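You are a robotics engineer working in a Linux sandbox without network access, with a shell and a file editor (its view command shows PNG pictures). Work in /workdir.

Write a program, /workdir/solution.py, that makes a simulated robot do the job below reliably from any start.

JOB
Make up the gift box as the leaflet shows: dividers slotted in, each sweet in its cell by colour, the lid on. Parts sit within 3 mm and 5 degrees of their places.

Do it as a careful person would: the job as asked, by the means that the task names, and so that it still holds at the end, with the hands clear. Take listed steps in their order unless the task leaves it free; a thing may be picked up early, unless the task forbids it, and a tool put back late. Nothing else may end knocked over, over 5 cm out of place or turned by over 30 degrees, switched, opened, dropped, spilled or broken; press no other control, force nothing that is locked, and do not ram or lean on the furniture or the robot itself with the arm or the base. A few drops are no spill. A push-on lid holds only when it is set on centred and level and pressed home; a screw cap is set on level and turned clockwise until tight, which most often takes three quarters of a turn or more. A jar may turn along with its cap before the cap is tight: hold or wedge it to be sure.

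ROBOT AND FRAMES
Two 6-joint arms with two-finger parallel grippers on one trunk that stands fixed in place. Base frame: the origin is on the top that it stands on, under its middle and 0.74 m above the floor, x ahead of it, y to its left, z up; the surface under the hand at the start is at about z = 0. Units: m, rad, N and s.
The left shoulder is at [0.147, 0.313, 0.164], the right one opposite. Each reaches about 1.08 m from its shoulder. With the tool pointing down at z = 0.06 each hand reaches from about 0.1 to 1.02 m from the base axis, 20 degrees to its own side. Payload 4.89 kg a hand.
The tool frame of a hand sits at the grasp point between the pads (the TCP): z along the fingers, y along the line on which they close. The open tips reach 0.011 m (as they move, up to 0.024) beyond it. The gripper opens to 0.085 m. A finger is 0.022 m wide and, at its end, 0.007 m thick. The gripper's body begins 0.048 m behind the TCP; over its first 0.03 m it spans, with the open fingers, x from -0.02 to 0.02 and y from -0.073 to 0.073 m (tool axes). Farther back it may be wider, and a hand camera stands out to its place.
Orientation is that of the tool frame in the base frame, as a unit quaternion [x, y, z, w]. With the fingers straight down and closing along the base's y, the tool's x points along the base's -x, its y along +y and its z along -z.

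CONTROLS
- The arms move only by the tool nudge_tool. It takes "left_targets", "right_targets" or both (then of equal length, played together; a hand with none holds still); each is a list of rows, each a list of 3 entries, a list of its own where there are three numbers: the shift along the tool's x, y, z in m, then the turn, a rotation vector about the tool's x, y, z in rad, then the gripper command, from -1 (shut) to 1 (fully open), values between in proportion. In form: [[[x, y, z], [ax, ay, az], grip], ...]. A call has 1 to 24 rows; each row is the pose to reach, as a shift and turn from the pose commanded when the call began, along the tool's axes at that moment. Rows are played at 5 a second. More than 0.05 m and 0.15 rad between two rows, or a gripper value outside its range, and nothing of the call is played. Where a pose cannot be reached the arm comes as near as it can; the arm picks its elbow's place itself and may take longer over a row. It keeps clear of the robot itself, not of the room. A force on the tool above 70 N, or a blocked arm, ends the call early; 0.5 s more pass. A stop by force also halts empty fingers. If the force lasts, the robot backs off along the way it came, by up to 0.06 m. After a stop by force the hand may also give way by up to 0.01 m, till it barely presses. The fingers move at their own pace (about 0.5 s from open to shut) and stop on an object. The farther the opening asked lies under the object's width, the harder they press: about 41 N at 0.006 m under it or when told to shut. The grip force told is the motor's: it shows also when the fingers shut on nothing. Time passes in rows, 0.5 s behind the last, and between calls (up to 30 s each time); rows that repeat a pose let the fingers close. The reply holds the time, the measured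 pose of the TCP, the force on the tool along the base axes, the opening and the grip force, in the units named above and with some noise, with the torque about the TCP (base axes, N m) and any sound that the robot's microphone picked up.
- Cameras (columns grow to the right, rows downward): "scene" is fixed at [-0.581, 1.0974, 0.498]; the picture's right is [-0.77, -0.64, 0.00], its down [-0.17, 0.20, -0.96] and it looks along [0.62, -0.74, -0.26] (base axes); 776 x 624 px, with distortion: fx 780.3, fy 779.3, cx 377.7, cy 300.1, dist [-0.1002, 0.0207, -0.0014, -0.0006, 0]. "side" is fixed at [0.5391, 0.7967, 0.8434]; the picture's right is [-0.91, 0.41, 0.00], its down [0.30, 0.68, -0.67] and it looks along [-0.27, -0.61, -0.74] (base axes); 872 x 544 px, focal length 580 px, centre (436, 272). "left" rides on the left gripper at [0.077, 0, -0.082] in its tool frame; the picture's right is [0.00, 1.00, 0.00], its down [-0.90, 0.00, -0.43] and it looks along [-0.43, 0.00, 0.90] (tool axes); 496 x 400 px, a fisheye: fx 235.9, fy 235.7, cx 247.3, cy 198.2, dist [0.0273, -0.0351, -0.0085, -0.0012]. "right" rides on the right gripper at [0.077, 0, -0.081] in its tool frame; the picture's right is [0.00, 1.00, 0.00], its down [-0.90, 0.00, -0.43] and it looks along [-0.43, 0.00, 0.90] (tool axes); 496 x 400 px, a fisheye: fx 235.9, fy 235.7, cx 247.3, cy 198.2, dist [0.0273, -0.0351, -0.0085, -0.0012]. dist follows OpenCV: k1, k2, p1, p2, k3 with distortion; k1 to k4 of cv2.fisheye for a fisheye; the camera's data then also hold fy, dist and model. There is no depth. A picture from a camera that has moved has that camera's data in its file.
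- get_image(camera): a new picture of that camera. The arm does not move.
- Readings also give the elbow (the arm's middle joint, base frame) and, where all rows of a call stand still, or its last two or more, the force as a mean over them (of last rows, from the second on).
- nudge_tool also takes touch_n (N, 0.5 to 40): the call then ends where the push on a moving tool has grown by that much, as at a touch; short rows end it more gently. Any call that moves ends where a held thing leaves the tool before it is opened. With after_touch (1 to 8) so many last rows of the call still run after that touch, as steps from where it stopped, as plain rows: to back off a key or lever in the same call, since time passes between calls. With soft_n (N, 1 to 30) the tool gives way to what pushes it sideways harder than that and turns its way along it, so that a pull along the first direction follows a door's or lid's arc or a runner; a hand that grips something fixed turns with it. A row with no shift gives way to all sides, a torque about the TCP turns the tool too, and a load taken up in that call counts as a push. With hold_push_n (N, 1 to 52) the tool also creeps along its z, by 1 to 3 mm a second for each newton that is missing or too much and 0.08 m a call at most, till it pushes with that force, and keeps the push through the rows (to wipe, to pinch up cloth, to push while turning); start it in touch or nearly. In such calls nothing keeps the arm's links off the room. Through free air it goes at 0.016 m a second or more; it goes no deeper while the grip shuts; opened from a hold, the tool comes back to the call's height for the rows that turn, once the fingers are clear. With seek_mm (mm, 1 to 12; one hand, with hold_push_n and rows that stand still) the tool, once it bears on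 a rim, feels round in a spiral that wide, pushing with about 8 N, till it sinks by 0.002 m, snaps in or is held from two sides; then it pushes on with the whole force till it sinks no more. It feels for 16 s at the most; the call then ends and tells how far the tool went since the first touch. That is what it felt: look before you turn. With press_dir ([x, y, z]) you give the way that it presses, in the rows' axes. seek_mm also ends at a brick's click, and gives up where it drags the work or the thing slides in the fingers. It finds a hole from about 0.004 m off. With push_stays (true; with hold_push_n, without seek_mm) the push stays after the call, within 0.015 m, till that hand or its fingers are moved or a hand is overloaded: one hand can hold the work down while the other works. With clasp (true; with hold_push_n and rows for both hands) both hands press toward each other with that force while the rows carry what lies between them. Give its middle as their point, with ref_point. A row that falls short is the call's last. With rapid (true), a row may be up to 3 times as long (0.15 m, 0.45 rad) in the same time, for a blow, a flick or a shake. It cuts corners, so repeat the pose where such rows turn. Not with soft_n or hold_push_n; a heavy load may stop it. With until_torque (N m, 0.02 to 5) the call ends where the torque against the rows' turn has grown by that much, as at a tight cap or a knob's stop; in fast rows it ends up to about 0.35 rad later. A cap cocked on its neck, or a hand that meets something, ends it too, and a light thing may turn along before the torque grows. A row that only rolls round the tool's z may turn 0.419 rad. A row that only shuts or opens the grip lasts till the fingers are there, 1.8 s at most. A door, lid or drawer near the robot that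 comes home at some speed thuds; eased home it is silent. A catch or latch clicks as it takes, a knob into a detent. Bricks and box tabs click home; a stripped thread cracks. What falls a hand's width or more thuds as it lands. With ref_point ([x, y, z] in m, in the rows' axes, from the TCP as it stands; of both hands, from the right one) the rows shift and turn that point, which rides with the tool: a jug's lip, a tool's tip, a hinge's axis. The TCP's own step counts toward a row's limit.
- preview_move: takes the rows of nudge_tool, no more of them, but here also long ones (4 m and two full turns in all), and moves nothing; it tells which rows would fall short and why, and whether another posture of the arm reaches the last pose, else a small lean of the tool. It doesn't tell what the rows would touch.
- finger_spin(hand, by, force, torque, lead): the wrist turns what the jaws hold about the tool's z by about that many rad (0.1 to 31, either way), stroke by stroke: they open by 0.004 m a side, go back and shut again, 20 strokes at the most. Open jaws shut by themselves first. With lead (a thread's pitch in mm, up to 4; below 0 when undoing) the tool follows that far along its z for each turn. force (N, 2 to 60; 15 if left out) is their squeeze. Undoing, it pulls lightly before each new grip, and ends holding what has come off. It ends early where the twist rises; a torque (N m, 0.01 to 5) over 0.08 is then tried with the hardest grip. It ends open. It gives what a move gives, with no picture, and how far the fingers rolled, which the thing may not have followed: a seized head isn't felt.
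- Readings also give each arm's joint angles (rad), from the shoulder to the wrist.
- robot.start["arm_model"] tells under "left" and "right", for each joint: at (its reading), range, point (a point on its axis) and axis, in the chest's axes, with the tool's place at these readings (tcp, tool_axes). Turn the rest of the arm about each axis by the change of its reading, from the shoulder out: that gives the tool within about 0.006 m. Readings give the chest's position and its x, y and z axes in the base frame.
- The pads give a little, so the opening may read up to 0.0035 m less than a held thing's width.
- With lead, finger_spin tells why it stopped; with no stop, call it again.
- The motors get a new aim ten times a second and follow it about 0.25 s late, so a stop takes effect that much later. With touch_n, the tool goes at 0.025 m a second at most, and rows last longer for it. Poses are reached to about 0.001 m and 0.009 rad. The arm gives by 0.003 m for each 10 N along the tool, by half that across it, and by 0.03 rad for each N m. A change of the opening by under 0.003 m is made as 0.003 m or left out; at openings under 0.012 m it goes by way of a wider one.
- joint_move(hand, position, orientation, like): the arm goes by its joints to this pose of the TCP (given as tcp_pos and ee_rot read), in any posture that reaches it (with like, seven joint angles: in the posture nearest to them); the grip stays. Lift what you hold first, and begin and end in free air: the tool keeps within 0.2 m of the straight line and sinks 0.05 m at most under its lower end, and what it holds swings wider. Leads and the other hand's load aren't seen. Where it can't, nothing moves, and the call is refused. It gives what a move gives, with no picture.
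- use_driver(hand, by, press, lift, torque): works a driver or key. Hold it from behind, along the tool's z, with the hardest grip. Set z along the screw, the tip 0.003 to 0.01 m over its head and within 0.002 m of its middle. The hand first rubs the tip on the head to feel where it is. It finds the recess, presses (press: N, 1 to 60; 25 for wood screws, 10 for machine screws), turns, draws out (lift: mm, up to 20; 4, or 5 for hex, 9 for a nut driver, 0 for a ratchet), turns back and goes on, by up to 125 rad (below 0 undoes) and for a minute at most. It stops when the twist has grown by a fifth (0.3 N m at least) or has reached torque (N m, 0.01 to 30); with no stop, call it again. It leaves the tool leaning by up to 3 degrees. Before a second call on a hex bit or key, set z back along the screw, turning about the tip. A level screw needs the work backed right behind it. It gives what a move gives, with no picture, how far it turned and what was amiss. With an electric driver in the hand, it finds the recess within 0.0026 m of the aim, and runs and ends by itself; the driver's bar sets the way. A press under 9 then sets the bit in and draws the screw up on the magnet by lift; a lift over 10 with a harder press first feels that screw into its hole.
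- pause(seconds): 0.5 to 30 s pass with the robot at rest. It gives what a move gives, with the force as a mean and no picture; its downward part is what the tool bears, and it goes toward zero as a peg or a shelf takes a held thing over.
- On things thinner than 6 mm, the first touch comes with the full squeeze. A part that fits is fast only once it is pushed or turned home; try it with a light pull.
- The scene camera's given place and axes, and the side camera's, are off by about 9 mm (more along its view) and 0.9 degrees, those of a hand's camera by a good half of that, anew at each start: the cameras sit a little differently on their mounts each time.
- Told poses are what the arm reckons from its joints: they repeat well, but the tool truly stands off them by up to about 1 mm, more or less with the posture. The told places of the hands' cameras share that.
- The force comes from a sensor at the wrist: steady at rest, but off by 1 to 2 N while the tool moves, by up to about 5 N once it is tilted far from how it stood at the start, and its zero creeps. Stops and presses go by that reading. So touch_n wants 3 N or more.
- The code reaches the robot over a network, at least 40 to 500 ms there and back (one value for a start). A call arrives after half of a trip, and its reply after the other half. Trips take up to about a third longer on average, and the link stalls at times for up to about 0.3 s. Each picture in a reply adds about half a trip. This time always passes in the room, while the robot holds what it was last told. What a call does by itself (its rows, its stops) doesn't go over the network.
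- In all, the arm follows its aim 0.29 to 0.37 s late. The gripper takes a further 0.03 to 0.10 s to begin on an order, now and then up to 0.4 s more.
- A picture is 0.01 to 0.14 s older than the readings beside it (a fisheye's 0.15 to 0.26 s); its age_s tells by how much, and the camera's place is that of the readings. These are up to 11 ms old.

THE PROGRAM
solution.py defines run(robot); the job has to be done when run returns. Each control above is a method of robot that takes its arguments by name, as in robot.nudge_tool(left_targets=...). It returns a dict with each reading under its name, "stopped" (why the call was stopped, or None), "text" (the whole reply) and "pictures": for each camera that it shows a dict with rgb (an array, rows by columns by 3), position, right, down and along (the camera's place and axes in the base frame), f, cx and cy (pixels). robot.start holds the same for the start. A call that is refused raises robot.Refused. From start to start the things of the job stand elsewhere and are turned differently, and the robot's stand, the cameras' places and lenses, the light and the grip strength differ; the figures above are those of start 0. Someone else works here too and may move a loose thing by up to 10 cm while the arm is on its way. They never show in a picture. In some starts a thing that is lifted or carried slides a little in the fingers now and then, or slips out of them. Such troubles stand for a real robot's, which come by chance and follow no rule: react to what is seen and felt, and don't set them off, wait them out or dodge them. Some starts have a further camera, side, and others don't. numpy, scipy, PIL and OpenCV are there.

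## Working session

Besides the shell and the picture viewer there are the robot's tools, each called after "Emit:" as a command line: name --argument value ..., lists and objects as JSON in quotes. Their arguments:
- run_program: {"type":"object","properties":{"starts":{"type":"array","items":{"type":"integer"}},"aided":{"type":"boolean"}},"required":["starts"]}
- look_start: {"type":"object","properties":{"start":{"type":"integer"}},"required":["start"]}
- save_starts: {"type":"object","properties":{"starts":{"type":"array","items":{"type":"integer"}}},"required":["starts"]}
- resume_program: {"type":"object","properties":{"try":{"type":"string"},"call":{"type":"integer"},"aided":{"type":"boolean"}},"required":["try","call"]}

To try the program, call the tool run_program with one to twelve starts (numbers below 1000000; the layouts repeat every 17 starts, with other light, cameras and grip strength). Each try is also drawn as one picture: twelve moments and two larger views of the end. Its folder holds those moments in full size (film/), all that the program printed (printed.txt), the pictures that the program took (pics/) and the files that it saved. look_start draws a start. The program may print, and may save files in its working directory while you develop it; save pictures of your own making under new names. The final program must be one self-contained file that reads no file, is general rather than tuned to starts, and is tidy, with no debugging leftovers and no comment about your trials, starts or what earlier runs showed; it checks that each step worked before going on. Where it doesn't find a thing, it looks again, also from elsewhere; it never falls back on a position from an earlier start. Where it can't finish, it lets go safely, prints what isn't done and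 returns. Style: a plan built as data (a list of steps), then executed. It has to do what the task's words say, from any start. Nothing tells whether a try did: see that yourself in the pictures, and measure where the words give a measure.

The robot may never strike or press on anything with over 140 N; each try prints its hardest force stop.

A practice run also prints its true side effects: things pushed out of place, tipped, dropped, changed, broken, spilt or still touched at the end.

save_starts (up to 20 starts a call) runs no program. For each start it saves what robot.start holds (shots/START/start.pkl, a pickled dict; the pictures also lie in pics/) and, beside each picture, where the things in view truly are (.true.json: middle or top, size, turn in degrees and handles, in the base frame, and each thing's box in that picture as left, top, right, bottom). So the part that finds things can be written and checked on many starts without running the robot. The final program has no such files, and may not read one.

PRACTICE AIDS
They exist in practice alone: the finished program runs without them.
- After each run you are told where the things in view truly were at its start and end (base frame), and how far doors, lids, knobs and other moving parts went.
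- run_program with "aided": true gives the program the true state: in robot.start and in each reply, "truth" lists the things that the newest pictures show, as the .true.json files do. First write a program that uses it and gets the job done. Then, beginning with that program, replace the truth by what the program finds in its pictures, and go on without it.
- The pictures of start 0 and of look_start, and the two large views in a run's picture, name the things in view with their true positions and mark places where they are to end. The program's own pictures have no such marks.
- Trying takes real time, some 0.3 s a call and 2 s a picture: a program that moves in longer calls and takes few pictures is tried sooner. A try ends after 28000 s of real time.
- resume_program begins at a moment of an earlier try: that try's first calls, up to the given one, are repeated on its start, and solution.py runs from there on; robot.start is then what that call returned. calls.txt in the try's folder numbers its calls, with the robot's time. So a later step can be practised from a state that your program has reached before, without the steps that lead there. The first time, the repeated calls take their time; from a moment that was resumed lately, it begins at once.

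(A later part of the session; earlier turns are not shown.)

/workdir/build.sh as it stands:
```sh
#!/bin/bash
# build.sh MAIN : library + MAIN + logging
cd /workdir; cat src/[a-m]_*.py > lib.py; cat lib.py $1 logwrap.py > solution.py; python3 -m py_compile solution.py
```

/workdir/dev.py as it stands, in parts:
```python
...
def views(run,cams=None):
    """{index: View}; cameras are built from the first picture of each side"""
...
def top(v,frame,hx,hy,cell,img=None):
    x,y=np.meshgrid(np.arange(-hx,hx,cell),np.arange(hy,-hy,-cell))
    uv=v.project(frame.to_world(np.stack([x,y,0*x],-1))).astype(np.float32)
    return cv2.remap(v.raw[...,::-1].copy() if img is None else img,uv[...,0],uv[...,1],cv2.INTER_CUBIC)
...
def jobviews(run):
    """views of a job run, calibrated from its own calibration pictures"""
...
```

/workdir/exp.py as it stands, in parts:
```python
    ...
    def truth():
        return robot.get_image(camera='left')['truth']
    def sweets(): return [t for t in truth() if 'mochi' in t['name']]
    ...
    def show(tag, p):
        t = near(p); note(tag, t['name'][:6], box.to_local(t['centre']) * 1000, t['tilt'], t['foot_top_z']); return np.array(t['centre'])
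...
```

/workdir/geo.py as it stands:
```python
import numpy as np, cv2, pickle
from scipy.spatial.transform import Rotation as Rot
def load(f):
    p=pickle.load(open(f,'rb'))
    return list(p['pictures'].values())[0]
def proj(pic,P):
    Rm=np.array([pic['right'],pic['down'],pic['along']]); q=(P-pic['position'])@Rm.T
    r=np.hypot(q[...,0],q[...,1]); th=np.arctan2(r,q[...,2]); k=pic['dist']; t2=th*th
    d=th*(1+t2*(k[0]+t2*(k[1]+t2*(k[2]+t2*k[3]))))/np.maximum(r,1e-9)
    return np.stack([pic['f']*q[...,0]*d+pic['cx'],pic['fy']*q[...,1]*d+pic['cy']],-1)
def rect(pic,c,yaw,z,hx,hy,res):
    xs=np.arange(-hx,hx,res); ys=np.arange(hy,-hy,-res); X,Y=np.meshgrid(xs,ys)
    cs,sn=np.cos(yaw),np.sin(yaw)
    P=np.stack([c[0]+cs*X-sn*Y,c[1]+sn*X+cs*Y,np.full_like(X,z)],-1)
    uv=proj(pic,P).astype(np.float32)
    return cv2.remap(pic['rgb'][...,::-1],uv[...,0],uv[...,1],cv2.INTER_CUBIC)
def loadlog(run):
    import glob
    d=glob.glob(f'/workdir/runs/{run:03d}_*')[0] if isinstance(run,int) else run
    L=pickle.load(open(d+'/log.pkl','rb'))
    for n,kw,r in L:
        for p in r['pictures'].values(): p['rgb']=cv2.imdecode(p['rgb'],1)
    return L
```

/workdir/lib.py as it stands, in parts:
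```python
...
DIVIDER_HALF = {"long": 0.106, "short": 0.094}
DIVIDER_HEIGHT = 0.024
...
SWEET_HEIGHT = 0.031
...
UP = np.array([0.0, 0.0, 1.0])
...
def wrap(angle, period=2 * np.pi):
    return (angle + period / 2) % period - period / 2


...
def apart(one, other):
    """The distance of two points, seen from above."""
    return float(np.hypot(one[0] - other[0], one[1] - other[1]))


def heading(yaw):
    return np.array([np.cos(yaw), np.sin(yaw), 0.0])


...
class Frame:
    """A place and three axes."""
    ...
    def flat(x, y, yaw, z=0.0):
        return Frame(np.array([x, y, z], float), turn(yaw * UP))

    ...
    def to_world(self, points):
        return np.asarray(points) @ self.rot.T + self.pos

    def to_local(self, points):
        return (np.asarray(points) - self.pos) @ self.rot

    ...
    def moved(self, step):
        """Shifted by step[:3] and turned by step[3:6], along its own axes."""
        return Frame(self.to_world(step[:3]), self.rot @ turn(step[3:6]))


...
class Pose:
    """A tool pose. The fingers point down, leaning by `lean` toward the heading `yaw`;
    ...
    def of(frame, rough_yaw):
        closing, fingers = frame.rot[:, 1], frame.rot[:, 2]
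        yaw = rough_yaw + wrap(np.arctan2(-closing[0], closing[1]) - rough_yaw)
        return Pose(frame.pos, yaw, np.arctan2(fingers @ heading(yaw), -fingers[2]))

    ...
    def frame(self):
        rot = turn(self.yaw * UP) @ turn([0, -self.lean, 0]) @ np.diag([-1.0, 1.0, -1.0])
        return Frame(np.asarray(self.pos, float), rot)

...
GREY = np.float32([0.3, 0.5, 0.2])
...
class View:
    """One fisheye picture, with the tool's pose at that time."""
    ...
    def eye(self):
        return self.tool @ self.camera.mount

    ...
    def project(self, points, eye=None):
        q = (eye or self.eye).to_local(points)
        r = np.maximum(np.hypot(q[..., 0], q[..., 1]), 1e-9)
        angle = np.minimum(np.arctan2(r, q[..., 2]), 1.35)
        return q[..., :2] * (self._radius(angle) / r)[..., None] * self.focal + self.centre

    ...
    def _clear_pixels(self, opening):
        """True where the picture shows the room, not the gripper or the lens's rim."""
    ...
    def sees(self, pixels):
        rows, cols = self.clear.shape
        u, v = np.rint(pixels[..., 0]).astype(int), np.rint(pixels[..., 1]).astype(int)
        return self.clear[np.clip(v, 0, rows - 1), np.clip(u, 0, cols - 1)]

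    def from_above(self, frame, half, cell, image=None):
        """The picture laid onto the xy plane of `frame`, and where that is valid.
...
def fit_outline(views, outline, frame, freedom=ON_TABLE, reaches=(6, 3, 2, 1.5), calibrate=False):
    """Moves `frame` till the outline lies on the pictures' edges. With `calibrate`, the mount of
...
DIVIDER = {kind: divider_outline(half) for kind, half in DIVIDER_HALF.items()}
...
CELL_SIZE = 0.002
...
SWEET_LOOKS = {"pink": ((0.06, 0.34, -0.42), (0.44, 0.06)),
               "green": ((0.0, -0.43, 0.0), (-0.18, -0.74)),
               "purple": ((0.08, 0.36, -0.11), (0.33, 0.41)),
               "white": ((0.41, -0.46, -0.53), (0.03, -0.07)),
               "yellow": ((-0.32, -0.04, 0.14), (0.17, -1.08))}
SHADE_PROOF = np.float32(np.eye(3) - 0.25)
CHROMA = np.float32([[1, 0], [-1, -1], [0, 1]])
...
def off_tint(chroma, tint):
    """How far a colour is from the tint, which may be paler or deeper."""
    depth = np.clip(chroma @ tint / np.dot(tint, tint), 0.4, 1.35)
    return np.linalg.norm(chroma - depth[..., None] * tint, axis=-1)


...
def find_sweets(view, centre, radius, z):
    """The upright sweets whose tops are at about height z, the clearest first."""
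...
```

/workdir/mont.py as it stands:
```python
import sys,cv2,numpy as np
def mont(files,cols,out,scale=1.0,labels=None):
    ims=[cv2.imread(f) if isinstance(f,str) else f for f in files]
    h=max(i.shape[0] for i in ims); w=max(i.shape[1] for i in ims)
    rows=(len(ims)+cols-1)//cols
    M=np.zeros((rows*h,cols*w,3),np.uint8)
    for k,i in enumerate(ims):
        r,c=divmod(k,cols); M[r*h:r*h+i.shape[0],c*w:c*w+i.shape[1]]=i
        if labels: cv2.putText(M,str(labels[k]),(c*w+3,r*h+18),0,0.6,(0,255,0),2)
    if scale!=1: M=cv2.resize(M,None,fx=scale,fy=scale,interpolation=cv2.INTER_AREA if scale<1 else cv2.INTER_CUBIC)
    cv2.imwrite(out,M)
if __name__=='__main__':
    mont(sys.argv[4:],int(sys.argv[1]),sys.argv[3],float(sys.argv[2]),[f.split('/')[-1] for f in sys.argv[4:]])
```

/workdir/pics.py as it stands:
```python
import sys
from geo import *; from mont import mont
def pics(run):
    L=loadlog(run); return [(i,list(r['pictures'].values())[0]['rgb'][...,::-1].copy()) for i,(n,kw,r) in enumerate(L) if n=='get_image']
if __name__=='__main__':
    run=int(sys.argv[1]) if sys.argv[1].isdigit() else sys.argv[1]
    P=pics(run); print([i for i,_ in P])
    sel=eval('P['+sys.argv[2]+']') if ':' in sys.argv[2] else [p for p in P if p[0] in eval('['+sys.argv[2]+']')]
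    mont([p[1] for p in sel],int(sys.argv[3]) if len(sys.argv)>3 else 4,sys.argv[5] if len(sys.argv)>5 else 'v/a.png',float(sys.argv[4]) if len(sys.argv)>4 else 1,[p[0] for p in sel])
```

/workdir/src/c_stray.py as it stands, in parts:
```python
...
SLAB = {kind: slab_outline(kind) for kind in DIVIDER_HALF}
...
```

View /workdir/v/a.png

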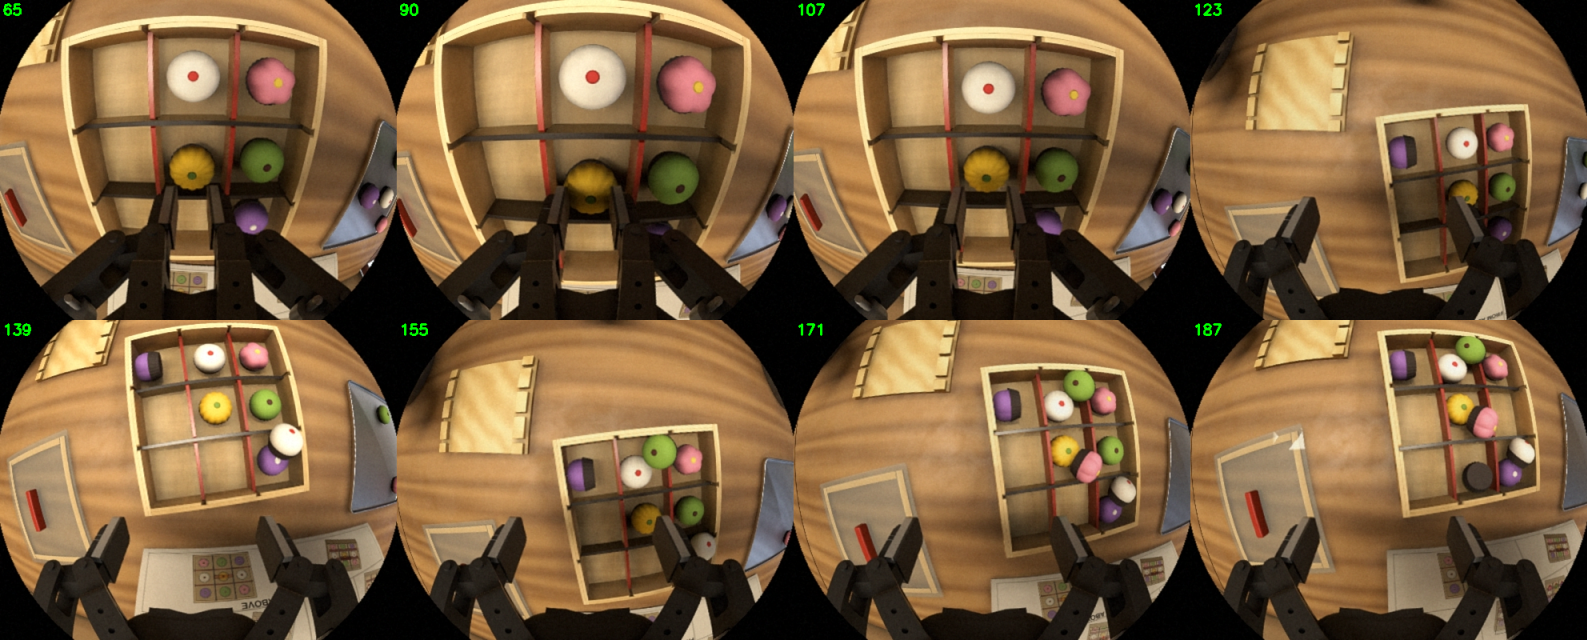

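```bash
cd /workdir; cat > t.py <<'E'
from dev import *
V,cams,L=views('runs/016_start0')
V0,L0=jobviews('runs/014_start0'); cam=[v for v in V0.values() if v.side=='left'][0].camera
out=[]
def crop(v,p,half=0.035,n=280):
    e=v.eye.pos; z=(p-e)/np.linalg.norm(p-e); x=np.cross(z,UP); x/=np.linalg.norm(x); y=np.cross(z,x)
    return top(v,Frame(np.array(p),np.array([x,-y,-z]).T),half,half,2*half/n)[:n,:n]
for i in (123,139,171,187,189):
    v=V[i]; v.camera=cam
    for t in v.truth:
        if 'mochi' in t['name'] and t['tilt']>5 and len(out)<15: out.append(crop(v,np.array(t['centre'])))
for i,v in V0.items():
    if v.side=='left' and i in (247,249,272,274):
        for t in v.truth:
            p=np.array(t['centre'])
            if 'mochi' in t['name'] and 0.12<apart(p,v.eye.pos)<0.17 and v.sees(v.project(p)) and len(out)<24: out.append(crop(v,p))
print([i for i in V0 if 240<i<280])
mont(out,6,'v/a.png')
E
python3 t.py
```

```text
[243, 246, 248, 254, 265, 268, 271, 273, 279]
```

View /workdir/v/a.png

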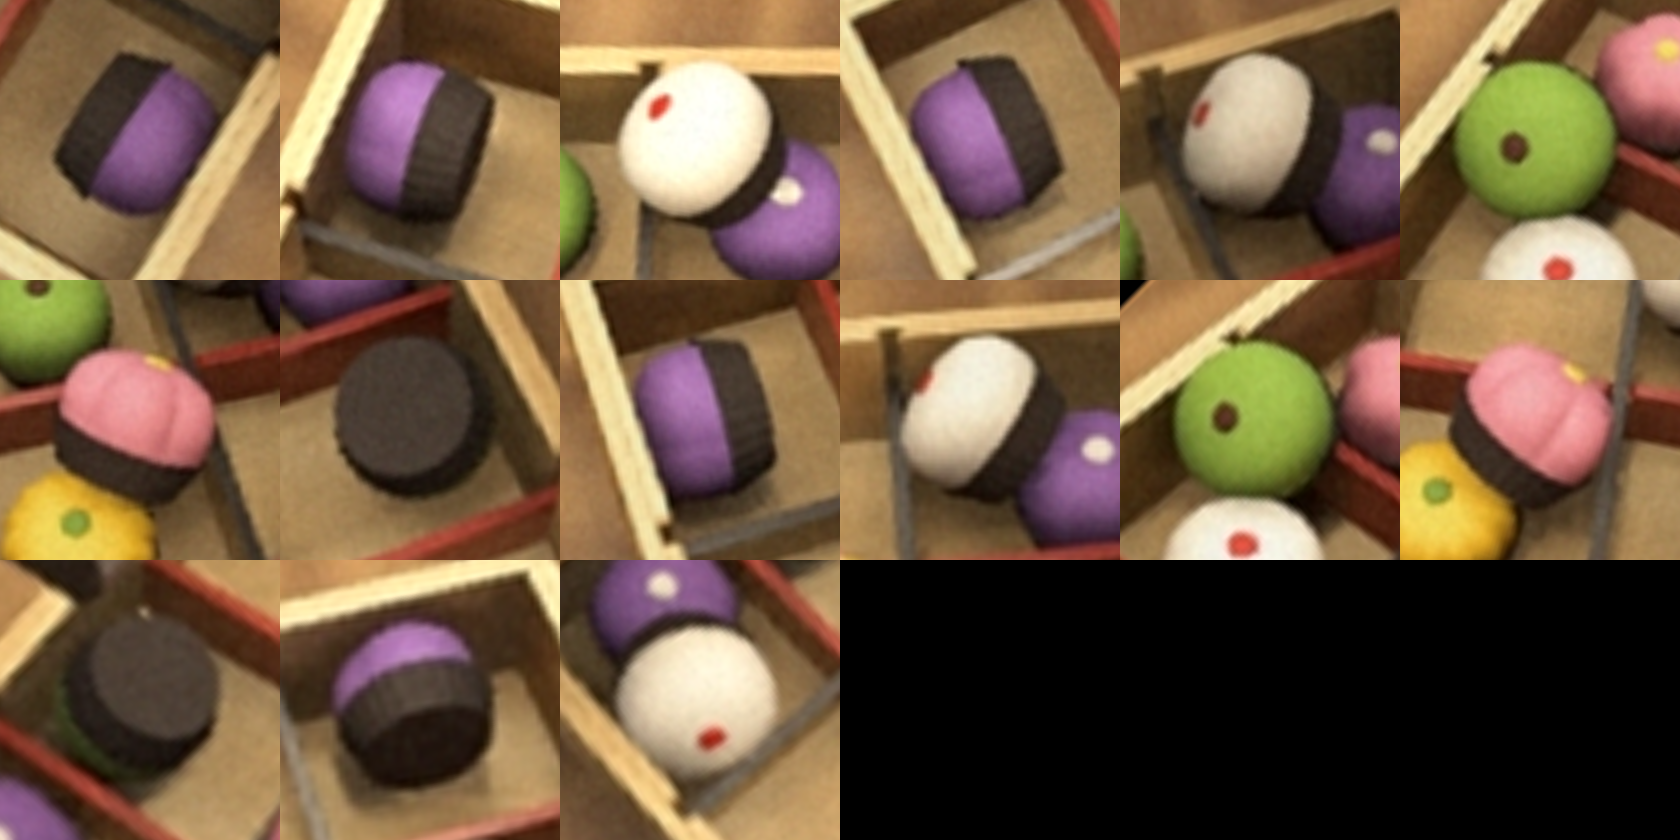

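```bash
cd /workdir; cat > src/e_tumbled.py <<'E'


# ---------------------------------------------------------------- sweets that have fallen

def sweet_surface():
    """Points on a sweet about its middle, their normals, and whether they lie on its cup."""
    profile = np.array([(0, 0), (8, 0), (16, 0), (18, 6), (20, 12), (19.5, 18), (17, 23.5), (12, 28), (5, 30.5)]) / 1000
    samples = []
    for low, high in zip(profile, profile[1:]):
        (radius, z), (dr, dz) = (low + high) / 2, (high - low) / np.linalg.norm(high - low)
        for angle in np.linspace(0, 2 * np.pi, round(radius / 0.001), endpoint=False):
            samples.append([*(radius * heading(angle) + (z - SWEET_HEIGHT / 2) * UP),
                            *(dz * heading(angle) - dr * UP), z < 0.012])
    samples = np.array(samples)
    return samples[:, :3], samples[:, 3:6], samples[:, 6] > 0


SWEET_POINTS, SWEET_NORMALS, ON_CUP = sweet_surface()


@dataclass
class Tumbled:
    middle: np.ndarray
    axis: np.ndarray
    score: float

    @property
    def tilt(self):
        return np.arccos(np.clip(self.axis[2], -1, 1))


def sweet_map(view, colour):
    """Per pixel: how much it looks like this dough, like a cup and like this dot, then its colour."""
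    mark, tint = SWEET_LOOKS[colour]
    log = cv2.GaussianBlur(view.log, (0, 0), 0.7)
    chroma, light = log @ CHROMA, log[..., 1] - np.median(log[..., 1][view.clear])
    dough = np.exp(-(off_tint(chroma, tint) / 0.2) ** 2)
    if colour == "white":
        dough *= np.clip((light + 0.3) / 0.3, 0, 1)
    cup = np.exp(-(off_tint(chroma, (0.12, -0.12)) / 0.22) ** 2) * np.clip((-0.1 - light) / 0.3, 0, 1)
    level = log @ SHADE_PROOF @ np.float32(mark / np.dot(mark, mark))
    dot = np.clip(cv2.morphologyEx(level, cv2.MORPH_TOPHAT, np.ones((13, 13))), 0, 1)
    return (np.dstack([dough, cup, dot, log]) * view.clear[..., None]).astype(np.float32)


def sweet_scores(views, maps, middles, axes):
    """How well sweets at these places, with these axes, would explain the pictures."""
    first = np.cross(axes, [0.6, 0.8, 0.01])
    first /= np.linalg.norm(first, axis=1, keepdims=True)
    turns = np.stack([first, np.cross(axes, first), axes], 1)
    points, normals = middles[:, None] + SWEET_POINTS @ turns, SWEET_NORMALS @ turns
    total = 0
    for view, image in zip(views, maps):
        def at(spots):
            pixels = view.project(spots).astype(np.float32)
            u, v = np.clip(np.rint(pixels).astype(int), 0, np.array(image.shape[1::-1]) - 1).transpose(2, 0, 1)
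            return image[v, u]

        sight = view.eye.pos - middles
        sight /= np.linalg.norm(sight, axis=1, keepdims=True)
        facing = (normals * sight[:, None]).sum(2)
        inner, outer = at(points - 0.0015 * normals), at(points + 0.0025 * normals)
        match = np.where(ON_CUP, inner[..., 1], inner[..., 0])
        contrast = match * np.tanh(np.linalg.norm(inner[..., 3:] - outer[..., 3:], axis=2) / 0.4)
        front, rim = np.maximum(facing, 0), np.maximum(0.35 - np.abs(facing), 0)
        dot = at((middles + SWEET_HEIGHT / 2 * axes)[:, None])[:, 0, 2]
        total = total + (0.5 * (front * match).sum(1) / front.sum(1) + 0.5 * (rim * contrast).sum(1) / rim.sum(1)
                         + 0.15 * (dot - 0.4) * np.clip(3 * (axes * sight).sum(1), 0, 1))
    return total / len(views)


def find_tumbled(views, colour, centre, radius):
    """The sweets of this colour, however they lie, from pictures taken from several sides."""
    random = np.random.default_rng(0)
    maps = [sweet_map(view, colour) for view in views]
    heights, blobs = np.arange(0.016, 0.06, 0.007), []
    for z in heights:
        flats = [view.from_above(Frame.flat(*centre[:2], 0, z), radius, CELL_SIZE, image[..., 0] + 0.7 * image[..., 1])[0]
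                 for view, image in zip(views, maps)]
        blobs.append(np.mean([cv2.blur(flat, (15, 15)) - 0.7 * cv2.blur(flat, (35, 35)) for flat in flats], 0))
    blob, found = np.max(blobs, 0), []
    peaks = np.argwhere((blob > 0.15) & (blob == cv2.dilate(blob, np.ones((13, 13)))))
    for row, col in sorted(peaks, key=lambda peak: -blob[tuple(peak)])[:10]:
        x, y = centre[:2] + (np.array([col, row]) - len(blob) // 2) * CELL_SIZE
        z = heights[np.argmax([layer[row, col] for layer in blobs])]
        guesses = np.c_[random.normal([x, y, z], [0.004, 0.004, 0.007], (800, 3)), random.normal(size=(800, 3))]
        for _ in range(9):
            guesses[:, 3:] /= np.linalg.norm(guesses[:, 3:], axis=1, keepdims=True)
            guesses[:, 2] = np.maximum(guesses[:, 2], SWEET_HEIGHT / 2)
            scores = sweet_scores(views, maps, guesses[:, :3], guesses[:, 3:])
            best = guesses[np.argsort(-scores)[:25]]
            guesses = random.multivariate_normal(best.mean(0), 1.5 * np.cov(best.T) + np.diag([1e-7] * 3 + [1e-3] * 3), 250)
        middle, axis = best.mean(0).reshape(2, 3)
        found.append(Tumbled(middle, axis / np.linalg.norm(axis), scores.max()))
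    return sorted(found, key=lambda sweet: -sweet.score)
E
./build.sh job.py; cat > t.py <<'E'
from dev import *
import time
np.set_printoptions(precision=1,suppress=True,linewidth=200)
V,cams,L=views('runs/016_start0')
V0,L0=jobviews('runs/014_start0'); cam=[v for v in V0.values() if v.side=='left'][0].camera; del V0,L0
for v in V.values(): v.camera=cam; v.clear=v._clear_pixels(v.opening)
for ids,cols in (((121,123),['purple']),((137,139),['white']),((153,155),['green']),((169,171),['pink','white']),((185,187,189),['green','yellow','purple'])):
    W=[V[i] for i in ids]
    for c in cols:
        t0=time.time(); F=find_tumbled(W,c,np.array([0.345,0.1,0]),0.22); print(ids,c,'%.1fs'%(time.time()-t0))
        T=[t for v in W for t in v.truth if 'mochi' in t['name']]
        for f in F[:5]:
            t=min(T,key=lambda t:np.linalg.norm(t['centre']-f.middle))
            print('   %.2f'%f.score,t['name'][:6],(f.middle-t['centre'])*1000,'tilt %.0f/%d'%(np.degrees(f.tilt),t['tilt']))
E
python3 t.py
```

```text
(121, 123) purple 1.1s
   0.75 purple [1.  0.4 1.9] tilt 92/91
   0.51 white  [-19.5 -68.8  -0.2] tilt 149/0
   0.49 purple [-2.7  0.3  1.6] tilt 7/0
   0.43 white  [-27.  -91.3  11.8] tilt 150/0
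   0.35 green  [  -6.7 -105.8    6.1] tilt 39/0
(137, 139) white 1.0s
   0.82 white  [-1.6 -1.9 -0.9] tilt 10/0
   0.80 white  [ 0.4 -0.4  1.2] tilt 39/40
   0.56 green  [   5.2 -121.5   33.7] tilt 50/0
   0.53 pink m [  22.9 -173.9   -1.2] tilt 108/0
   0.43 purple [125.8  86.6   2.1] tilt 59/0
(153, 155) green 1.0s
   0.73 green  [ 0.5 -1.  -1.4] tilt 32/44
   0.70 green  [0.9 0.8 0.5] tilt 9/0
   0.41 purple [ 1.6 -0.7  3.1] tilt 88/91
   0.33 white  [15.6 -0.3 -0.7] tilt 100/0
   0.32 white  [-2.   2.4 -4.8] tilt 61/40
(169, 171) pink 1.0s
   0.72 pink m [-0.8  1.9 -0.4] tilt 42/50
   0.67 pink m [ 1.1  0.  -0.3] tilt 7/0
   0.59 purple [ 2.8 -1.2  6.8] tilt 98/91
   0.53 white  [-33.9 179.9 -12.1] tilt 106/59
   0.51 white  [-38.4 168.8  -6.5] tilt 120/59
(169, 171) white 1.0s
   0.75 white  [-0.4  1.2 -0.5] tilt 8/0
   0.67 white  [0.2 1.1 2.6] tilt 61/59
   0.50 white  [-42.4 172.5  -9.6] tilt 142/59
   0.50 white  [-42.9 173.8 -10.9] tilt 143/59
   0.48 purple [ 47.8 190.6  -0.6] tilt 122/0
(185, 187, 189) green 1.5s
   0.72 green  [0.3 0.9 0. ] tilt 158/160
   0.67 green  [-0.1 -1.5 -1.4] tilt 37/44
   0.44 white  [ 1.8 -0.5  3.2] tilt 68/59
   0.36 purple [ 1.  15.1  3.7] tilt 119/91
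   0.31 purple [117.6  37.5  -5.3] tilt 57/0
(185, 187, 189) yellow 1.5s
   0.80 green  [ 0.5  1.2 -0.6] tilt 157/160
   0.53 yellow [0.1 1.  4.9] tilt 45/0
   0.51 purple [-58.  -91.5  -2.2] tilt 55/91
   0.48 purple [ 1.9 16.3  4.8] tilt 116/91
   0.39 purple [22.7 19.5 -0.1] tilt 103/91
(185, 187, 189) purple 1.5s
   0.69 purple [ 1.1 -0.4  1.9] tilt 90/91
   0.67 green  [0.4 0.4 0.4] tilt 159/160
   0.63 purple [-0.6  1.4 -0.4] tilt 7/0
   0.35 purple [ 52.9 198.9  -4.6] tilt 111/0
   0.33 white  [ 73.6 162.4   5.1] tilt 114/59
```

```bash
cd /workdir; sed -n '/STEP put the yellow/,$p' runs/014_start11/notes.txt | head -12; python3 pics.py runs/014_start11 "-19:-11" 4 0.8 | tail -c 200
```

```text
343 STEP put the yellow sweet in row 2, cell 2
349 sweet yellow -0.300 [0.5,0.2,0.] 1.195 2
351 TROUBLE the yellow sweet is not where it was seen
354 STEP put the yellow sweet in row 2, cell 2
378 TROUBLE a yellow sweet was not found
381 STEP put the yellow sweet in row 2, cell 2
393 sweet yellow -0.300 [-0.3,0.8,0.] 1.266 2
395 TROUBLE the yellow sweet is not where it was seen
246, 248, 254, 265, 268, 271, 273, 279, 290, 293, 296, 298, 304, 315, 318, 321, 323, 329, 340, 343, 349, 351, 352, 354, 357, 360, 363, 366, 369, 372, 375, 378, 379, 381, 384, 387, 393, 395, 396, 398]
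```

View /workdir/v/a.png

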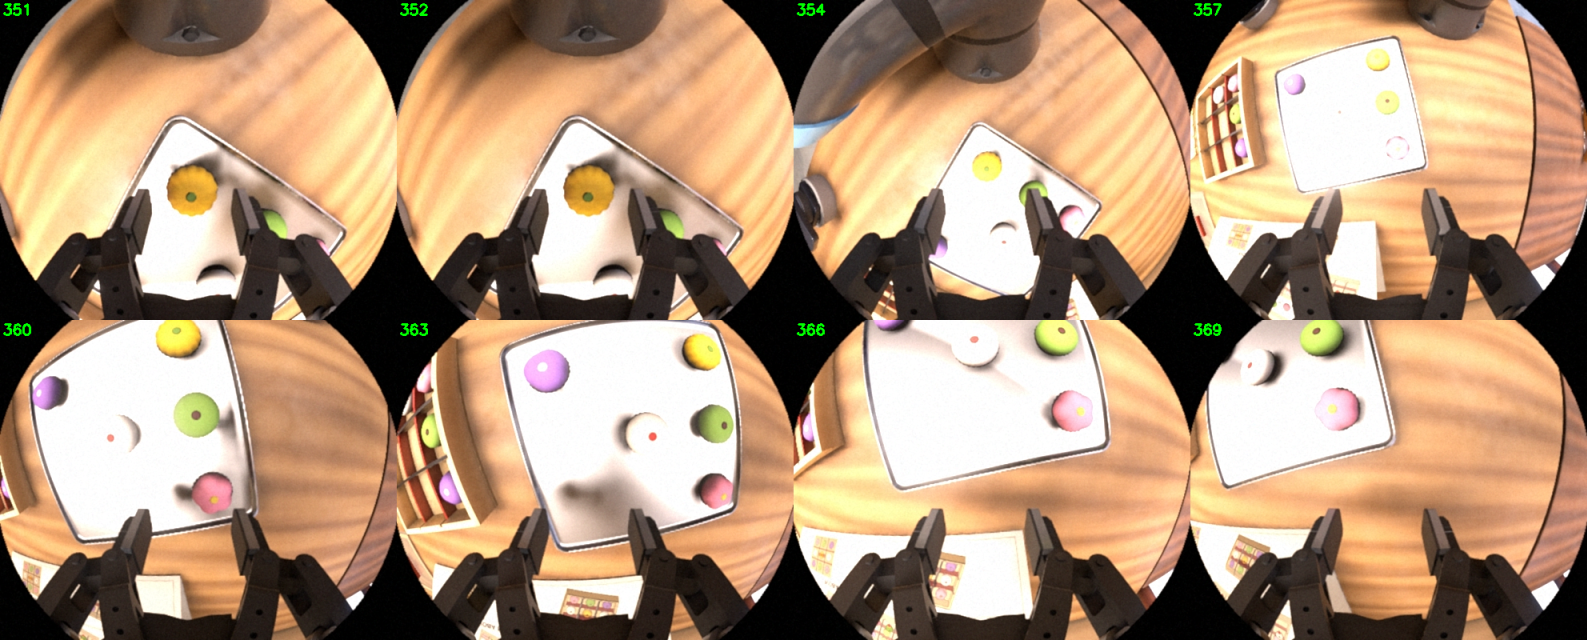

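```bash
cd /workdir; cat > t.py <<'E'
from dev import *
import gc
np.set_printoptions(precision=2,suppress=True,linewidth=200)
DS=[]
for run in ['runs/014_start%d'%s for s in (0,2,3,11,12,15)]+['runs/015_start%d'%s for s in (1,5,6,7,8,9,13,14,16)]:
    V,L=jobviews(run)
    for i,v in V.items():
        if v.side!='left' or not v.camera.calibrated or i<30: continue
        T=[t for t in v.truth if 'mochi' in t['name']]
        if T: DS.append((run,i,{k:getattr(v,k) for k in ('camera','focal','centre','dist','tool','opening','truth')},cv2.imencode('.png',v.raw)[1]))
    del V,L; gc.collect()
pickle.dump(DS,open('v/sweets.pkl','wb')); print(len(DS))
E
python3 t.py; cat >> dev.py <<'E'
def stored(name):
    for run,i,d,png in pickle.load(open(name,'rb')):
        v=View.__new__(View); v.__dict__.update(d); v.raw=cv2.imdecode(png,1)
        v.rgb=cv2.GaussianBlur(v.raw.astype(np.float32),(0,0),0.6); v.grey=v.rgb@GREY; v.log=np.log(v.rgb+8); v.clear=v._clear_pixels(v.opening)
        yield run,i,v
E
cat > t2.py <<'E'
from dev import *
np.set_printoptions(precision=2,suppress=True,linewidth=200)
miss=[];n=0;fp=0;errs=[]
for run,i,v in stored('v/sweets.pkl'):
    T=[t for t in v.truth if 'mochi' in t['name']]
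    for z in {t['foot_top_z'][1] for t in T if t['foot_top_z'][1]<0.04}:
        F=find_sweets(v,v.eye.pos,0.16,z)
        for f in F:
            t=min(T,key=lambda t:apart(t['centre'],f.top))
            if t['foot_top_z'][1]<0.04 and (apart(t['centre'],f.top)>0.01 or not t['name'].startswith(f.colour)): fp+=1; print('FP',run,i,f.colour,f.top,f.contrast,t['name'],t['centre'])
        for t in T:
            if t['foot_top_z'][1]!=z: continue
            p=np.array([*t['centre'][:2],z]); ring=p+0.008*np.array([heading(a) for a in np.arange(8)*np.pi/4])
            if apart(p,v.eye.pos)>min(0.14,0.85*(v.eye.pos[2]-z)) or not v.sees(v.project(ring)).all(): continue
            n+=1; f=[f for f in F if apart(f.top,p)<0.005]
            if f: errs.append(apart(f[0].top,p)); continue
            c=t['name'].split()[0]; u,w=np.rint(v.project(ring)).astype(int).T; ch=np.median(v.log[w,u],0)@CHROMA
            u0,w0=np.rint(v.project(p)).astype(int)
            print(run[5:],i,c,'chroma',ch,'off %.2f'%off_tint(ch,SWEET_LOOKS[c][1]),'dough',np.median(v.raw[w,u],0),'dot',v.raw[w0,u0],'d %.2f'%apart(p,v.eye.pos))
print(n,len(errs),fp,np.percentile(errs,[50,90,99,100])*1000)
E
python3 t2.py | tail -50
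```

```text
247
FP runs/014_start0 341 yellow [0.3  0.11 0.04] 0.5557115 pink mochi sweet [0.269, 0.101, 0.022]
FP runs/014_start0 341 yellow [0.3  0.11 0.04] 0.5584471 pink mochi sweet [0.269, 0.101, 0.022]
FP runs/014_start0 375 yellow [0.27 0.4  0.04] 0.3053645 green mochi sweet [0.302, 0.406, 0.02]
014_start2 228 yellow chroma [ 0.11 -0.8 ] off 0.02 dough [255.  229.   98.5] dot [176 179  70] d 0.13
FP runs/014_start3 401 yellow [ 0.38 -0.15  0.04] 1.2577295 green mochi sweet [0.396, -0.117, 0.022]
FP runs/014_start3 465 yellow [ 0.33 -0.09  0.04] 0.36075544 white mochi sweet [0.326, -0.054, 0.022]
014_start11 240 pink chroma [0. 0.] off 0.18 dough [255.  254.5 254.5] dot [255 255 255] d 0.07
014_start11 240 white chroma [-0. -0.] off 0.03 dough [253.  254.  253.5] dot [242 210 198] d 0.08
014_start11 240 yellow chroma [-0.   -0.29] off 0.15 dough [254.5 254.5 186.5] dot [255 255 147] d 0.12
014_start11 240 green chroma [ 0.   -0.38] off 0.09 dough [255.  255.  172.5] dot [191 148 111] d 0.13
014_start11 240 pink chroma [-0. -0.] off 0.18 dough [254. 255. 255.] dot [255 253 218] d 0.03
014_start11 243 yellow chroma [ 0.   -0.79] off 0.12 dough [254.  254.  111.5] dot [199 228 105] d 0.07
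014_start11 279 pink chroma [0. 0.] off 0.18 dough [255. 255. 255.] dot [255 255 254] d 0.07
014_start11 293 pink chroma [0. 0.] off 0.18 dough [255.  254.5 255. ] dot [255 255 255] d 0.07
014_start11 296 purple chroma [0.16 0.16] off 0.02 dough [255.  214.5 255. ] dot [255 255 255] d 0.05
014_start11 351 yellow chroma [ 0.3  -1.11] off 0.13 dough [228.  166.   49.5] dot [103 120  55] d 0.04
014_start11 352 yellow chroma [ 0.31 -1.07] off 0.14 dough [209.  150.   46.5] dot [ 98 112  54] d 0.04
014_start11 354 yellow chroma [-0.   -0.71] off 0.11 dough [255.  255.  121.5] dot [218 234 123] d 0.04
014_start11 357 white chroma [-0. -0.] off 0.03 dough [254.  254.5 255. ] dot [235 206 193] d 0.08
014_start11 357 yellow chroma [ 0.   -0.33] off 0.12 dough [255.  255.  181.5] dot [255 255 152] d 0.12
014_start11 357 pink chroma [-0. -0.] off 0.18 dough [254.5 254.  254. ] dot [251 251 215] d 0.03
014_start11 378 purple chroma [0.17 0.17] off 0.03 dough [255.  215.  254.5] dot [250 251 251] d 0.07
014_start11 378 yellow chroma [ 0.   -1.07] off 0.17 dough [255.  254.5  83. ] dot [174 201  97] d 0.09
014_start11 379 purple chroma [0.2 0.2] off 0.03 dough [254.5 207.  255. ] dot [255 255 255] d 0.07
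014_start11 381 purple chroma [0.09 0.09] off 0.08 dough [255.  231.5 255. ] dot [252 253 254] d 0.07
014_start11 381 yellow chroma [ 0.  -0.9] off 0.14 dough [255. 255.  99.] dot [204 226  96] d 0.09
014_start11 384 white chroma [-0. -0.] off 0.03 dough [253.5 254.5 252.5] dot [236 207 195] d 0.08
014_start11 384 yellow chroma [-0.   -0.32] off 0.13 dough [255. 255. 185.] dot [254 253 141] d 0.12
014_start11 384 pink chroma [0. 0.] off 0.18 dough [254.5 254.  253.5] dot [254 254 218] d 0.03
014_start11 395 yellow chroma [ 0.31 -1.08] off 0.14 dough [218. 158.  49.] dot [ 99 110  54] d 0.04
014_start11 396 yellow chroma [ 0.3 -1.1] off 0.13 dough [208.5 152.5  45.5] dot [ 91 100  46] d 0.04
014_start11 398 yellow chroma [ 0.   -0.61] off 0.09 dough [255. 255. 136.] dot [230 253 131] d 0.04
014_start12 433 pink chroma [-0.01 -0.06] off 0.20 dough [194.  196.  183.5] dot [192 195 184] d 0.07
FP runs/014_start12 436 white [0.38 0.3  0.04] 0.925292 pink mochi sweet [0.383, 0.301, 0.02]
FP runs/014_start12 436 white [0.38 0.3  0.04] 0.9004752 pink mochi sweet [0.383, 0.301, 0.02]
014_start12 436 pink chroma [-0.01 -0.03] off 0.20 dough [66.5 67.5 65. ] dot [59 43 42] d 0.11
015_start16 183 yellow chroma [ 0.   -0.81] off 0.13 dough [255.  255.  109.5] dot [202 215  99] d 0.11
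680 650 7 [0.8  1.37 1.89 3.36]
```

```bash
cd /workdir; python3 pics.py runs/014_start12 "423,425,428,430,433,436,439,440" 4 0.8 | tail -c 100; python3 - <<'E'
import pickle
L=pickle.load(open('runs/014_start12/log.pkl','rb'))
for i in range(420,446):
    n,kw,r=L[i]
    if n=='get_image': print(i,[(t['name'][:3],t['centre'],t['tilt']) for t in r['truth'] if 'mochi' in t['name'] and t['centre'][1]>0.05])
E
```

```text
493, 496, 498, 504, 515, 518, 521, 523, 529, 540, 543, 548, 551, 553, 555, 559, 563, 565, 567, 589]
420 [('whi', [0.323, 0.214, 0.02], 0), ('pur', [0.335, 0.144, 0.02], 0), ('gre', [0.251, 0.201, 0.02], 0), ('pin', [0.383, 0.301, 0.02], 0)]
423 [('whi', [0.323, 0.214, 0.02], 0), ('pur', [0.335, 0.144, 0.02], 0), ('gre', [0.251, 0.201, 0.02], 0), ('pin', [0.383, 0.301, 0.02], 0)]
425 [('whi', [0.323, 0.214, 0.02], 0), ('pur', [0.335, 0.144, 0.02], 0), ('gre', [0.251, 0.201, 0.02], 0), ('pin', [0.383, 0.301, 0.02], 0)]
428 [('whi', [0.324, 0.215, 0.02], 0), ('pur', [0.335, 0.144, 0.02], 0), ('gre', [0.251, 0.201, 0.02], 0), ('pin', [0.383, 0.301, 0.02], 0)]
430 [('whi', [0.324, 0.214, 0.145], 0), ('pur', [0.335, 0.144, 0.02], 0), ('gre', [0.251, 0.201, 0.02], 0), ('pin', [0.383, 0.301, 0.02], 0)]
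433 [('whi', [0.356, 0.3, 0.206], 17), ('pur', [0.335, 0.144, 0.02], 0), ('gre', [0.251, 0.201, 0.02], 0), ('pin', [0.383, 0.301, 0.02], 0)]
436 [('whi', [0.329, 0.3, 0.085], 6), ('pur', [0.335, 0.144, 0.02], 0), ('gre', [0.251, 0.201, 0.02], 0), ('pin', [0.383, 0.301, 0.02], 0)]
439 [('whi', [0.325, 0.3, 0.02], 0), ('pur', [0.335, 0.144, 0.02], 0), ('gre', [0.251, 0.201, 0.02], 0), ('pin', [0.383, 0.301, 0.02], 0)]
440 [('whi', [0.325, 0.3, 0.02], 0), ('pur', [0.335, 0.144, 0.02], 0), ('gre', [0.251, 0.201, 0.02], 0), ('pin', [0.383, 0.301, 0.02], 0)]
442 [('whi', [0.325, 0.3, 0.02], 0), ('pur', [0.335, 0.144, 0.02], 0), ('gre', [0.251, 0.201, 0.02], 0), ('pin', [0.383, 0.301, 0.02], 0)]
445 [('whi', [0.325, 0.3, 0.02], 0), ('pur', [0.335, 0.144, 0.02], 0), ('gre', [0.251, 0.201, 0.02], 0), ('pin', [0.383, 0.301, 0.02], 0)]
```

View /workdir/v/a.png

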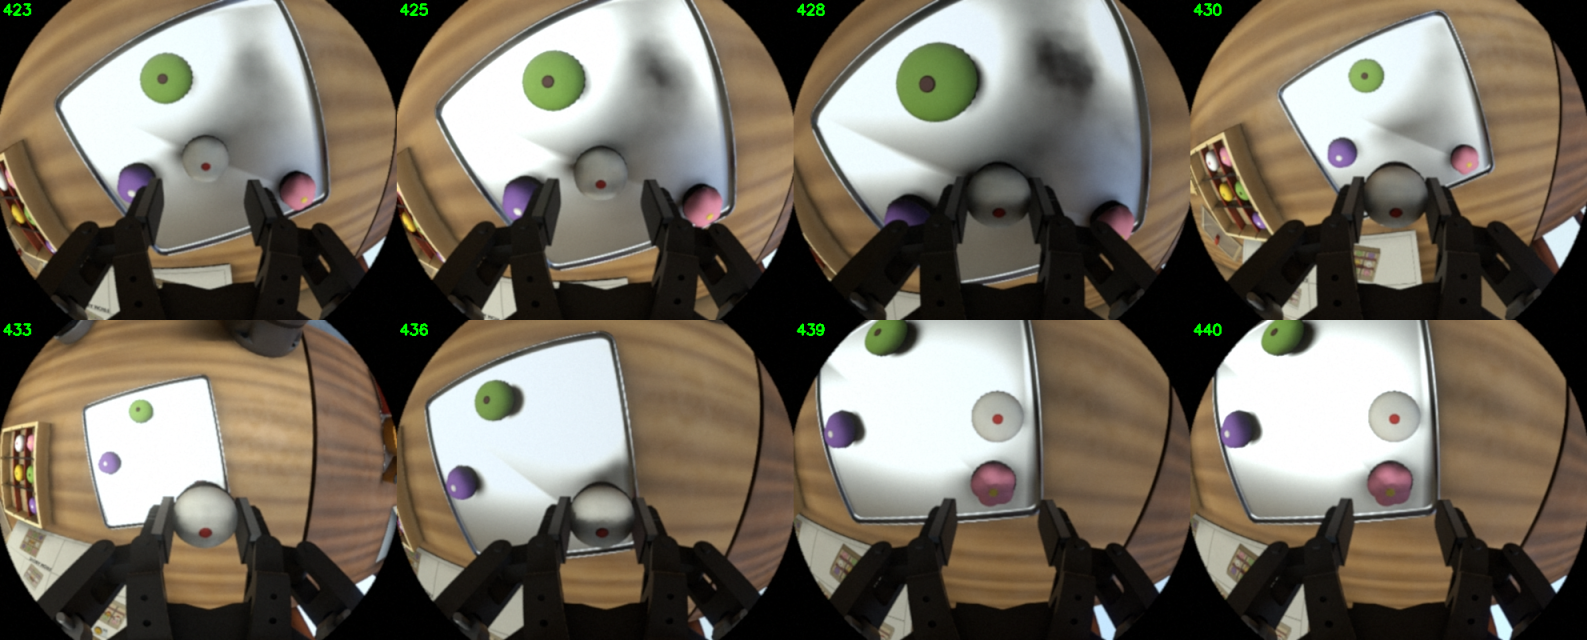

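```bash
cd /workdir; cat > t.py <<'E'
from dev import *
import gc
DS=[]
for run in sorted(glob.glob('runs/014_start*')+glob.glob('runs/015_start*')):
    V,L=jobviews(run)
    for i,v in V.items():
        if v.side!='right' or not v.camera.calibrated or i<30 or v.opening>0.026: continue
        T=[t for t in v.truth if 'divider' in t['name'] and 'holder' not in t['name'] and t['tilt'] in(0,1,179,180) and abs(v.tool.to_local(t['centre'])[1])<0.004 and np.linalg.norm(t['centre']-v.tool.pos)<0.1]
        if T: v.truth=T; DS.append((run,i,{k:getattr(v,k) for k in ('camera','focal','centre','dist','tool','opening','truth')},cv2.imencode('.png',v.raw)[1]))
    del V,L; gc.collect()
pickle.dump(DS,open('v/divs.pkl','wb')); print(len(DS))
E
python3 t.py
cat >> src/c_stray.py <<'E'


def end_shift(view, kind, divider):
    """How far the divider's end at -x lies from where it is expected, along its x; None if it doesn't show."""
    shifts = np.arange(-0.014, 0.014, 0.00025)
    points = [[(x - DIVIDER_HALF[kind], y, DIVIDER_HEIGHT) for x in shifts] for y in (-0.0055, -0.0007, 0.0007, 0.0055)]
    pixels = view.project(divider.to_world(points)).astype(np.float32)
    left, one, other, right = cv2.blur(cv2.remap(view.log, pixels[..., 0], pixels[..., 1], cv2.INTER_CUBIC), (3, 1))
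    top, gap = (one + other) / 2, 7
    stands_out = np.minimum(np.linalg.norm(top - left, axis=1), np.linalg.norm(top - right, axis=1))
    change = np.linalg.norm(top[2 * gap:] - top[:-2 * gap], axis=1)
    score = (np.minimum(change, stands_out[2 * gap:]) - stands_out[:-2 * gap]) * view.sees(pixels[1, gap:-gap])
    best = score.argmax()
    if score[best] < 0.08:
        return None
    window = top[max(best - 2, 0):best + 2 * gap + 3]
    level = (window - window[0]) @ (window[-1] - window[0]) / np.sum((window[-1] - window[0]) ** 2)
    return shifts[max(best - 2, 0)] + 0.00025 * (np.sum(1 - np.clip(level, 0, 1)) - 0.5)
E
./build.sh job.py
cat > t2.py <<'E'
from dev import *
np.set_printoptions(precision=2,suppress=True,linewidth=200)
R={}
for run,i,v in stored('v/divs.pkl'):
    t=v.truth[0]; kind=t['name'].split()[0]; held=v.opening<0.01
    P=Pose.of(v.tool,0); yaw=P.yaw if held else P.yaw+wrap(np.radians(t['yaw'])-P.yaw,np.pi)
    F=Frame.flat(*t['centre'][:2],yaw,t['centre'][2]-0.012); G=F.moved(np.array([0.003,0.001,0,0,0,0.005]))
    row=[]
    for O in (DIVIDER,SLAB):
        f=fit_outline([v],O[kind],G,(0,0.003,0,0,0,0.03),(4,3,2,1.5))
        row+=[f.support,F.to_local(f.frame.to_world([-0.05,0,0]))[1]*1000,wrap(f.frame.yaw-F.yaw)*1000]
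    e=end_shift(v,kind,f.frame); row.append(np.nan if e is None else (e+0.003)*1000)
    R.setdefault((kind,held),[]).append(row)
    if held and not abs(row[-1])<1.2: print(run,i,kind,np.array(row),'lean %.2f'%P.lean)
for k,r in R.items():
    r=np.array(r); print(k,len(r),'\n mean',np.nanmean(r,0),'\n sd  ',np.nanstd(r,0),'\n min ',np.nanmin(r,0),'\n max ',np.nanmax(r,0))
E
python3 t2.py
```

```text
273
runs/014_start1 46 long [0.47 1.03 3.57 0.81 0.9  4.7  1.2 ] lean -0.26
runs/014_start1 50 long [ 0.7  -0.5   6.54  0.83 -0.62  4.07 -3.57] lean -0.26
runs/014_start1 55 long [ 0.82 -0.56 10.12  0.85 -0.72  6.14 -5.02] lean -0.26
runs/014_start1 100 long [ 0.67 -0.47  6.71  0.82 -0.64  5.49  1.49] lean -0.26
runs/014_start10 47 long [0.81 0.76 7.05 0.88 0.73 7.07 1.57] lean -0.00
runs/014_start10 114 long [ 0.83 -0.42  9.75  0.85 -0.41  5.54 -8.63] lean -0.26
runs/014_start12 65 long [ 0.85 -0.66  7.86  0.86 -0.51  5.94  1.42] lean -0.66
runs/014_start12 123 long [ 0.89 -0.3   6.81  0.83 -0.28  6.29  2.29] lean -0.50
runs/014_start12 126 long [ 0.92 -0.63  6.85  0.9  -0.62  6.64  2.44] lean -0.50
runs/014_start12 230 short [0.57 0.39 1.34 0.8  0.25 5.99 2.19] lean -0.50
runs/014_start15 46 long [ 0.75 -0.78  2.48  0.79 -0.76  0.5  -2.  ] lean -0.26
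runs/014_start15 50 long [ 0.53 -0.24 -2.11  0.61 -0.37  1.74  2.41] lean -0.26
runs/014_start15 52 long [ 0.55 -0.67  2.89  0.71 -0.68  1.35  1.96] lean -0.26
runs/014_start15 96 long [ 0.57 -0.02 -0.83  0.71 -0.04  1.33  1.68] lean -0.26
runs/014_start15 99 long [ 0.58 -0.62  1.02  0.68 -0.66  1.46  1.8 ] lean -0.26
runs/014_start2 90 long [ 0.51 -0.27  9.06  0.62 -0.18  7.08  1.59] lean -0.26
runs/014_start2 94 long [ 0.45 -0.25  7.47  0.59 -0.38  7.7   2.05] lean -0.26
runs/014_start2 96 long [0.45 0.37 6.01 0.58 0.23 6.87 1.93] lean -0.26
runs/014_start2 182 short [ 0.54  0.53  4.37  0.52  0.38  4.62 14.18] lean -0.00
runs/014_start3 125 long [0.88 0.22 2.61 0.91 0.16 3.25 1.89] lean -0.50
runs/014_start3 129 long [ 0.66 -0.53  3.6   0.9  -0.56  3.25  1.37] lean -0.50
runs/014_start3 131 long [ 0.7  -0.73  3.21  0.83 -0.76  3.73  1.97] lean -0.50
runs/014_start4 88 long [ 0.79 -0.23  4.31  0.86 -0.15  1.93  2.01] lean -0.50
runs/014_start4 92 long [0.67 0.43 5.74 0.8  0.6  4.92 1.21] lean -0.50
runs/014_start4 94 long [0.66 0.17 6.01 0.88 0.39 5.46 2.71] lean -0.49
runs/014_start4 155 long [ 0.82 -0.44  6.25  0.83 -0.45  6.29  1.87] lean -0.65
runs/014_start7 77 long [0.9  0.4  4.71 0.89 0.25 5.34 2.46] lean -0.65
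runs/014_start7 81 long [ 0.88 -0.36  2.95  0.89 -0.48  3.19  1.58] lean -0.65
runs/014_start7 83 long [ 0.88 -0.55  3.46  0.92 -0.66  4.3   1.7 ] lean -0.65
runs/014_start8 97 long [ 0.47 -0.04 -2.56  0.49 -0.23 -3.33  1.83] lean -0.25
runs/014_start9 76 long [0.54 0.43 5.14 0.95 0.09 0.92 1.48] lean -0.65
runs/015_start1 167 long [0.61 0.48 2.73 0.84 0.34 2.58 1.57] lean -0.26
runs/015_start1 171 long [ 0.7  -0.72  3.69  0.79 -0.68  3.67  2.25] lean -0.26
runs/015_start1 173 long [ 0.79 -0.8   5.36  0.83 -0.92  3.68 -6.11] lean -0.27
runs/015_start14 118 long [ 0.59 -0.23  9.42  0.53  0.09  0.14   nan] lean -0.65
runs/015_start14 123 long [ 0.88  0.12  6.43  0.89 -0.15  7.46  1.63] lean -0.65
runs/015_start8 46 long [ 0.38 -0.29  0.68  0.52 -0.15  6.36  1.77] lean 0.00
('long', False) 96 
 mean [ 0.65 -0.25  4.52  0.88 -0.27  4.45 -0.42] 
 sd   [0.07 0.55 5.89 0.06 0.53 5.53 2.62] 
 min  [ 0.42 -1.5  -9.11  0.61 -1.5  -5.77 -9.96] 
 max  [ 0.82  1.4  15.38  0.95  1.64 13.84  3.78]
('long', True) 77 
 mean [ 0.7  -0.19  4.67  0.78 -0.21  4.77  0.59] 
 sd   [0.16 0.49 3.97 0.13 0.47 2.95 1.79] 
 min  [  0.33  -1.18 -12.07   0.46  -1.05  -3.33  -8.63] 
 max  [ 0.92  1.03 13.67  0.95  0.9  10.49  2.71]
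('short', False) 64 
 mean [ 0.66 -0.28  4.45  0.76 -0.21  4.18  0.04] 
 sd   [0.2  0.54 6.69 0.24 0.62 6.32 2.64] 
 min  [  0.    -1.72 -10.06   0.    -1.9  -10.99  -6.18] 
 max  [ 0.86  0.73 17.8   0.91  0.75 17.7  15.47]
('short', True) 36 
 mean [ 0.76 -0.03  3.52  0.78 -0.05  3.66  0.68] 
 sd   [0.09 0.3  3.01 0.11 0.3  3.13 2.35] 
 min  [ 0.54 -0.5  -2.74  0.45 -0.47 -2.4  -0.5 ] 
 max  [ 0.87  0.73  7.6   0.9   0.75  7.77 14.18]
```

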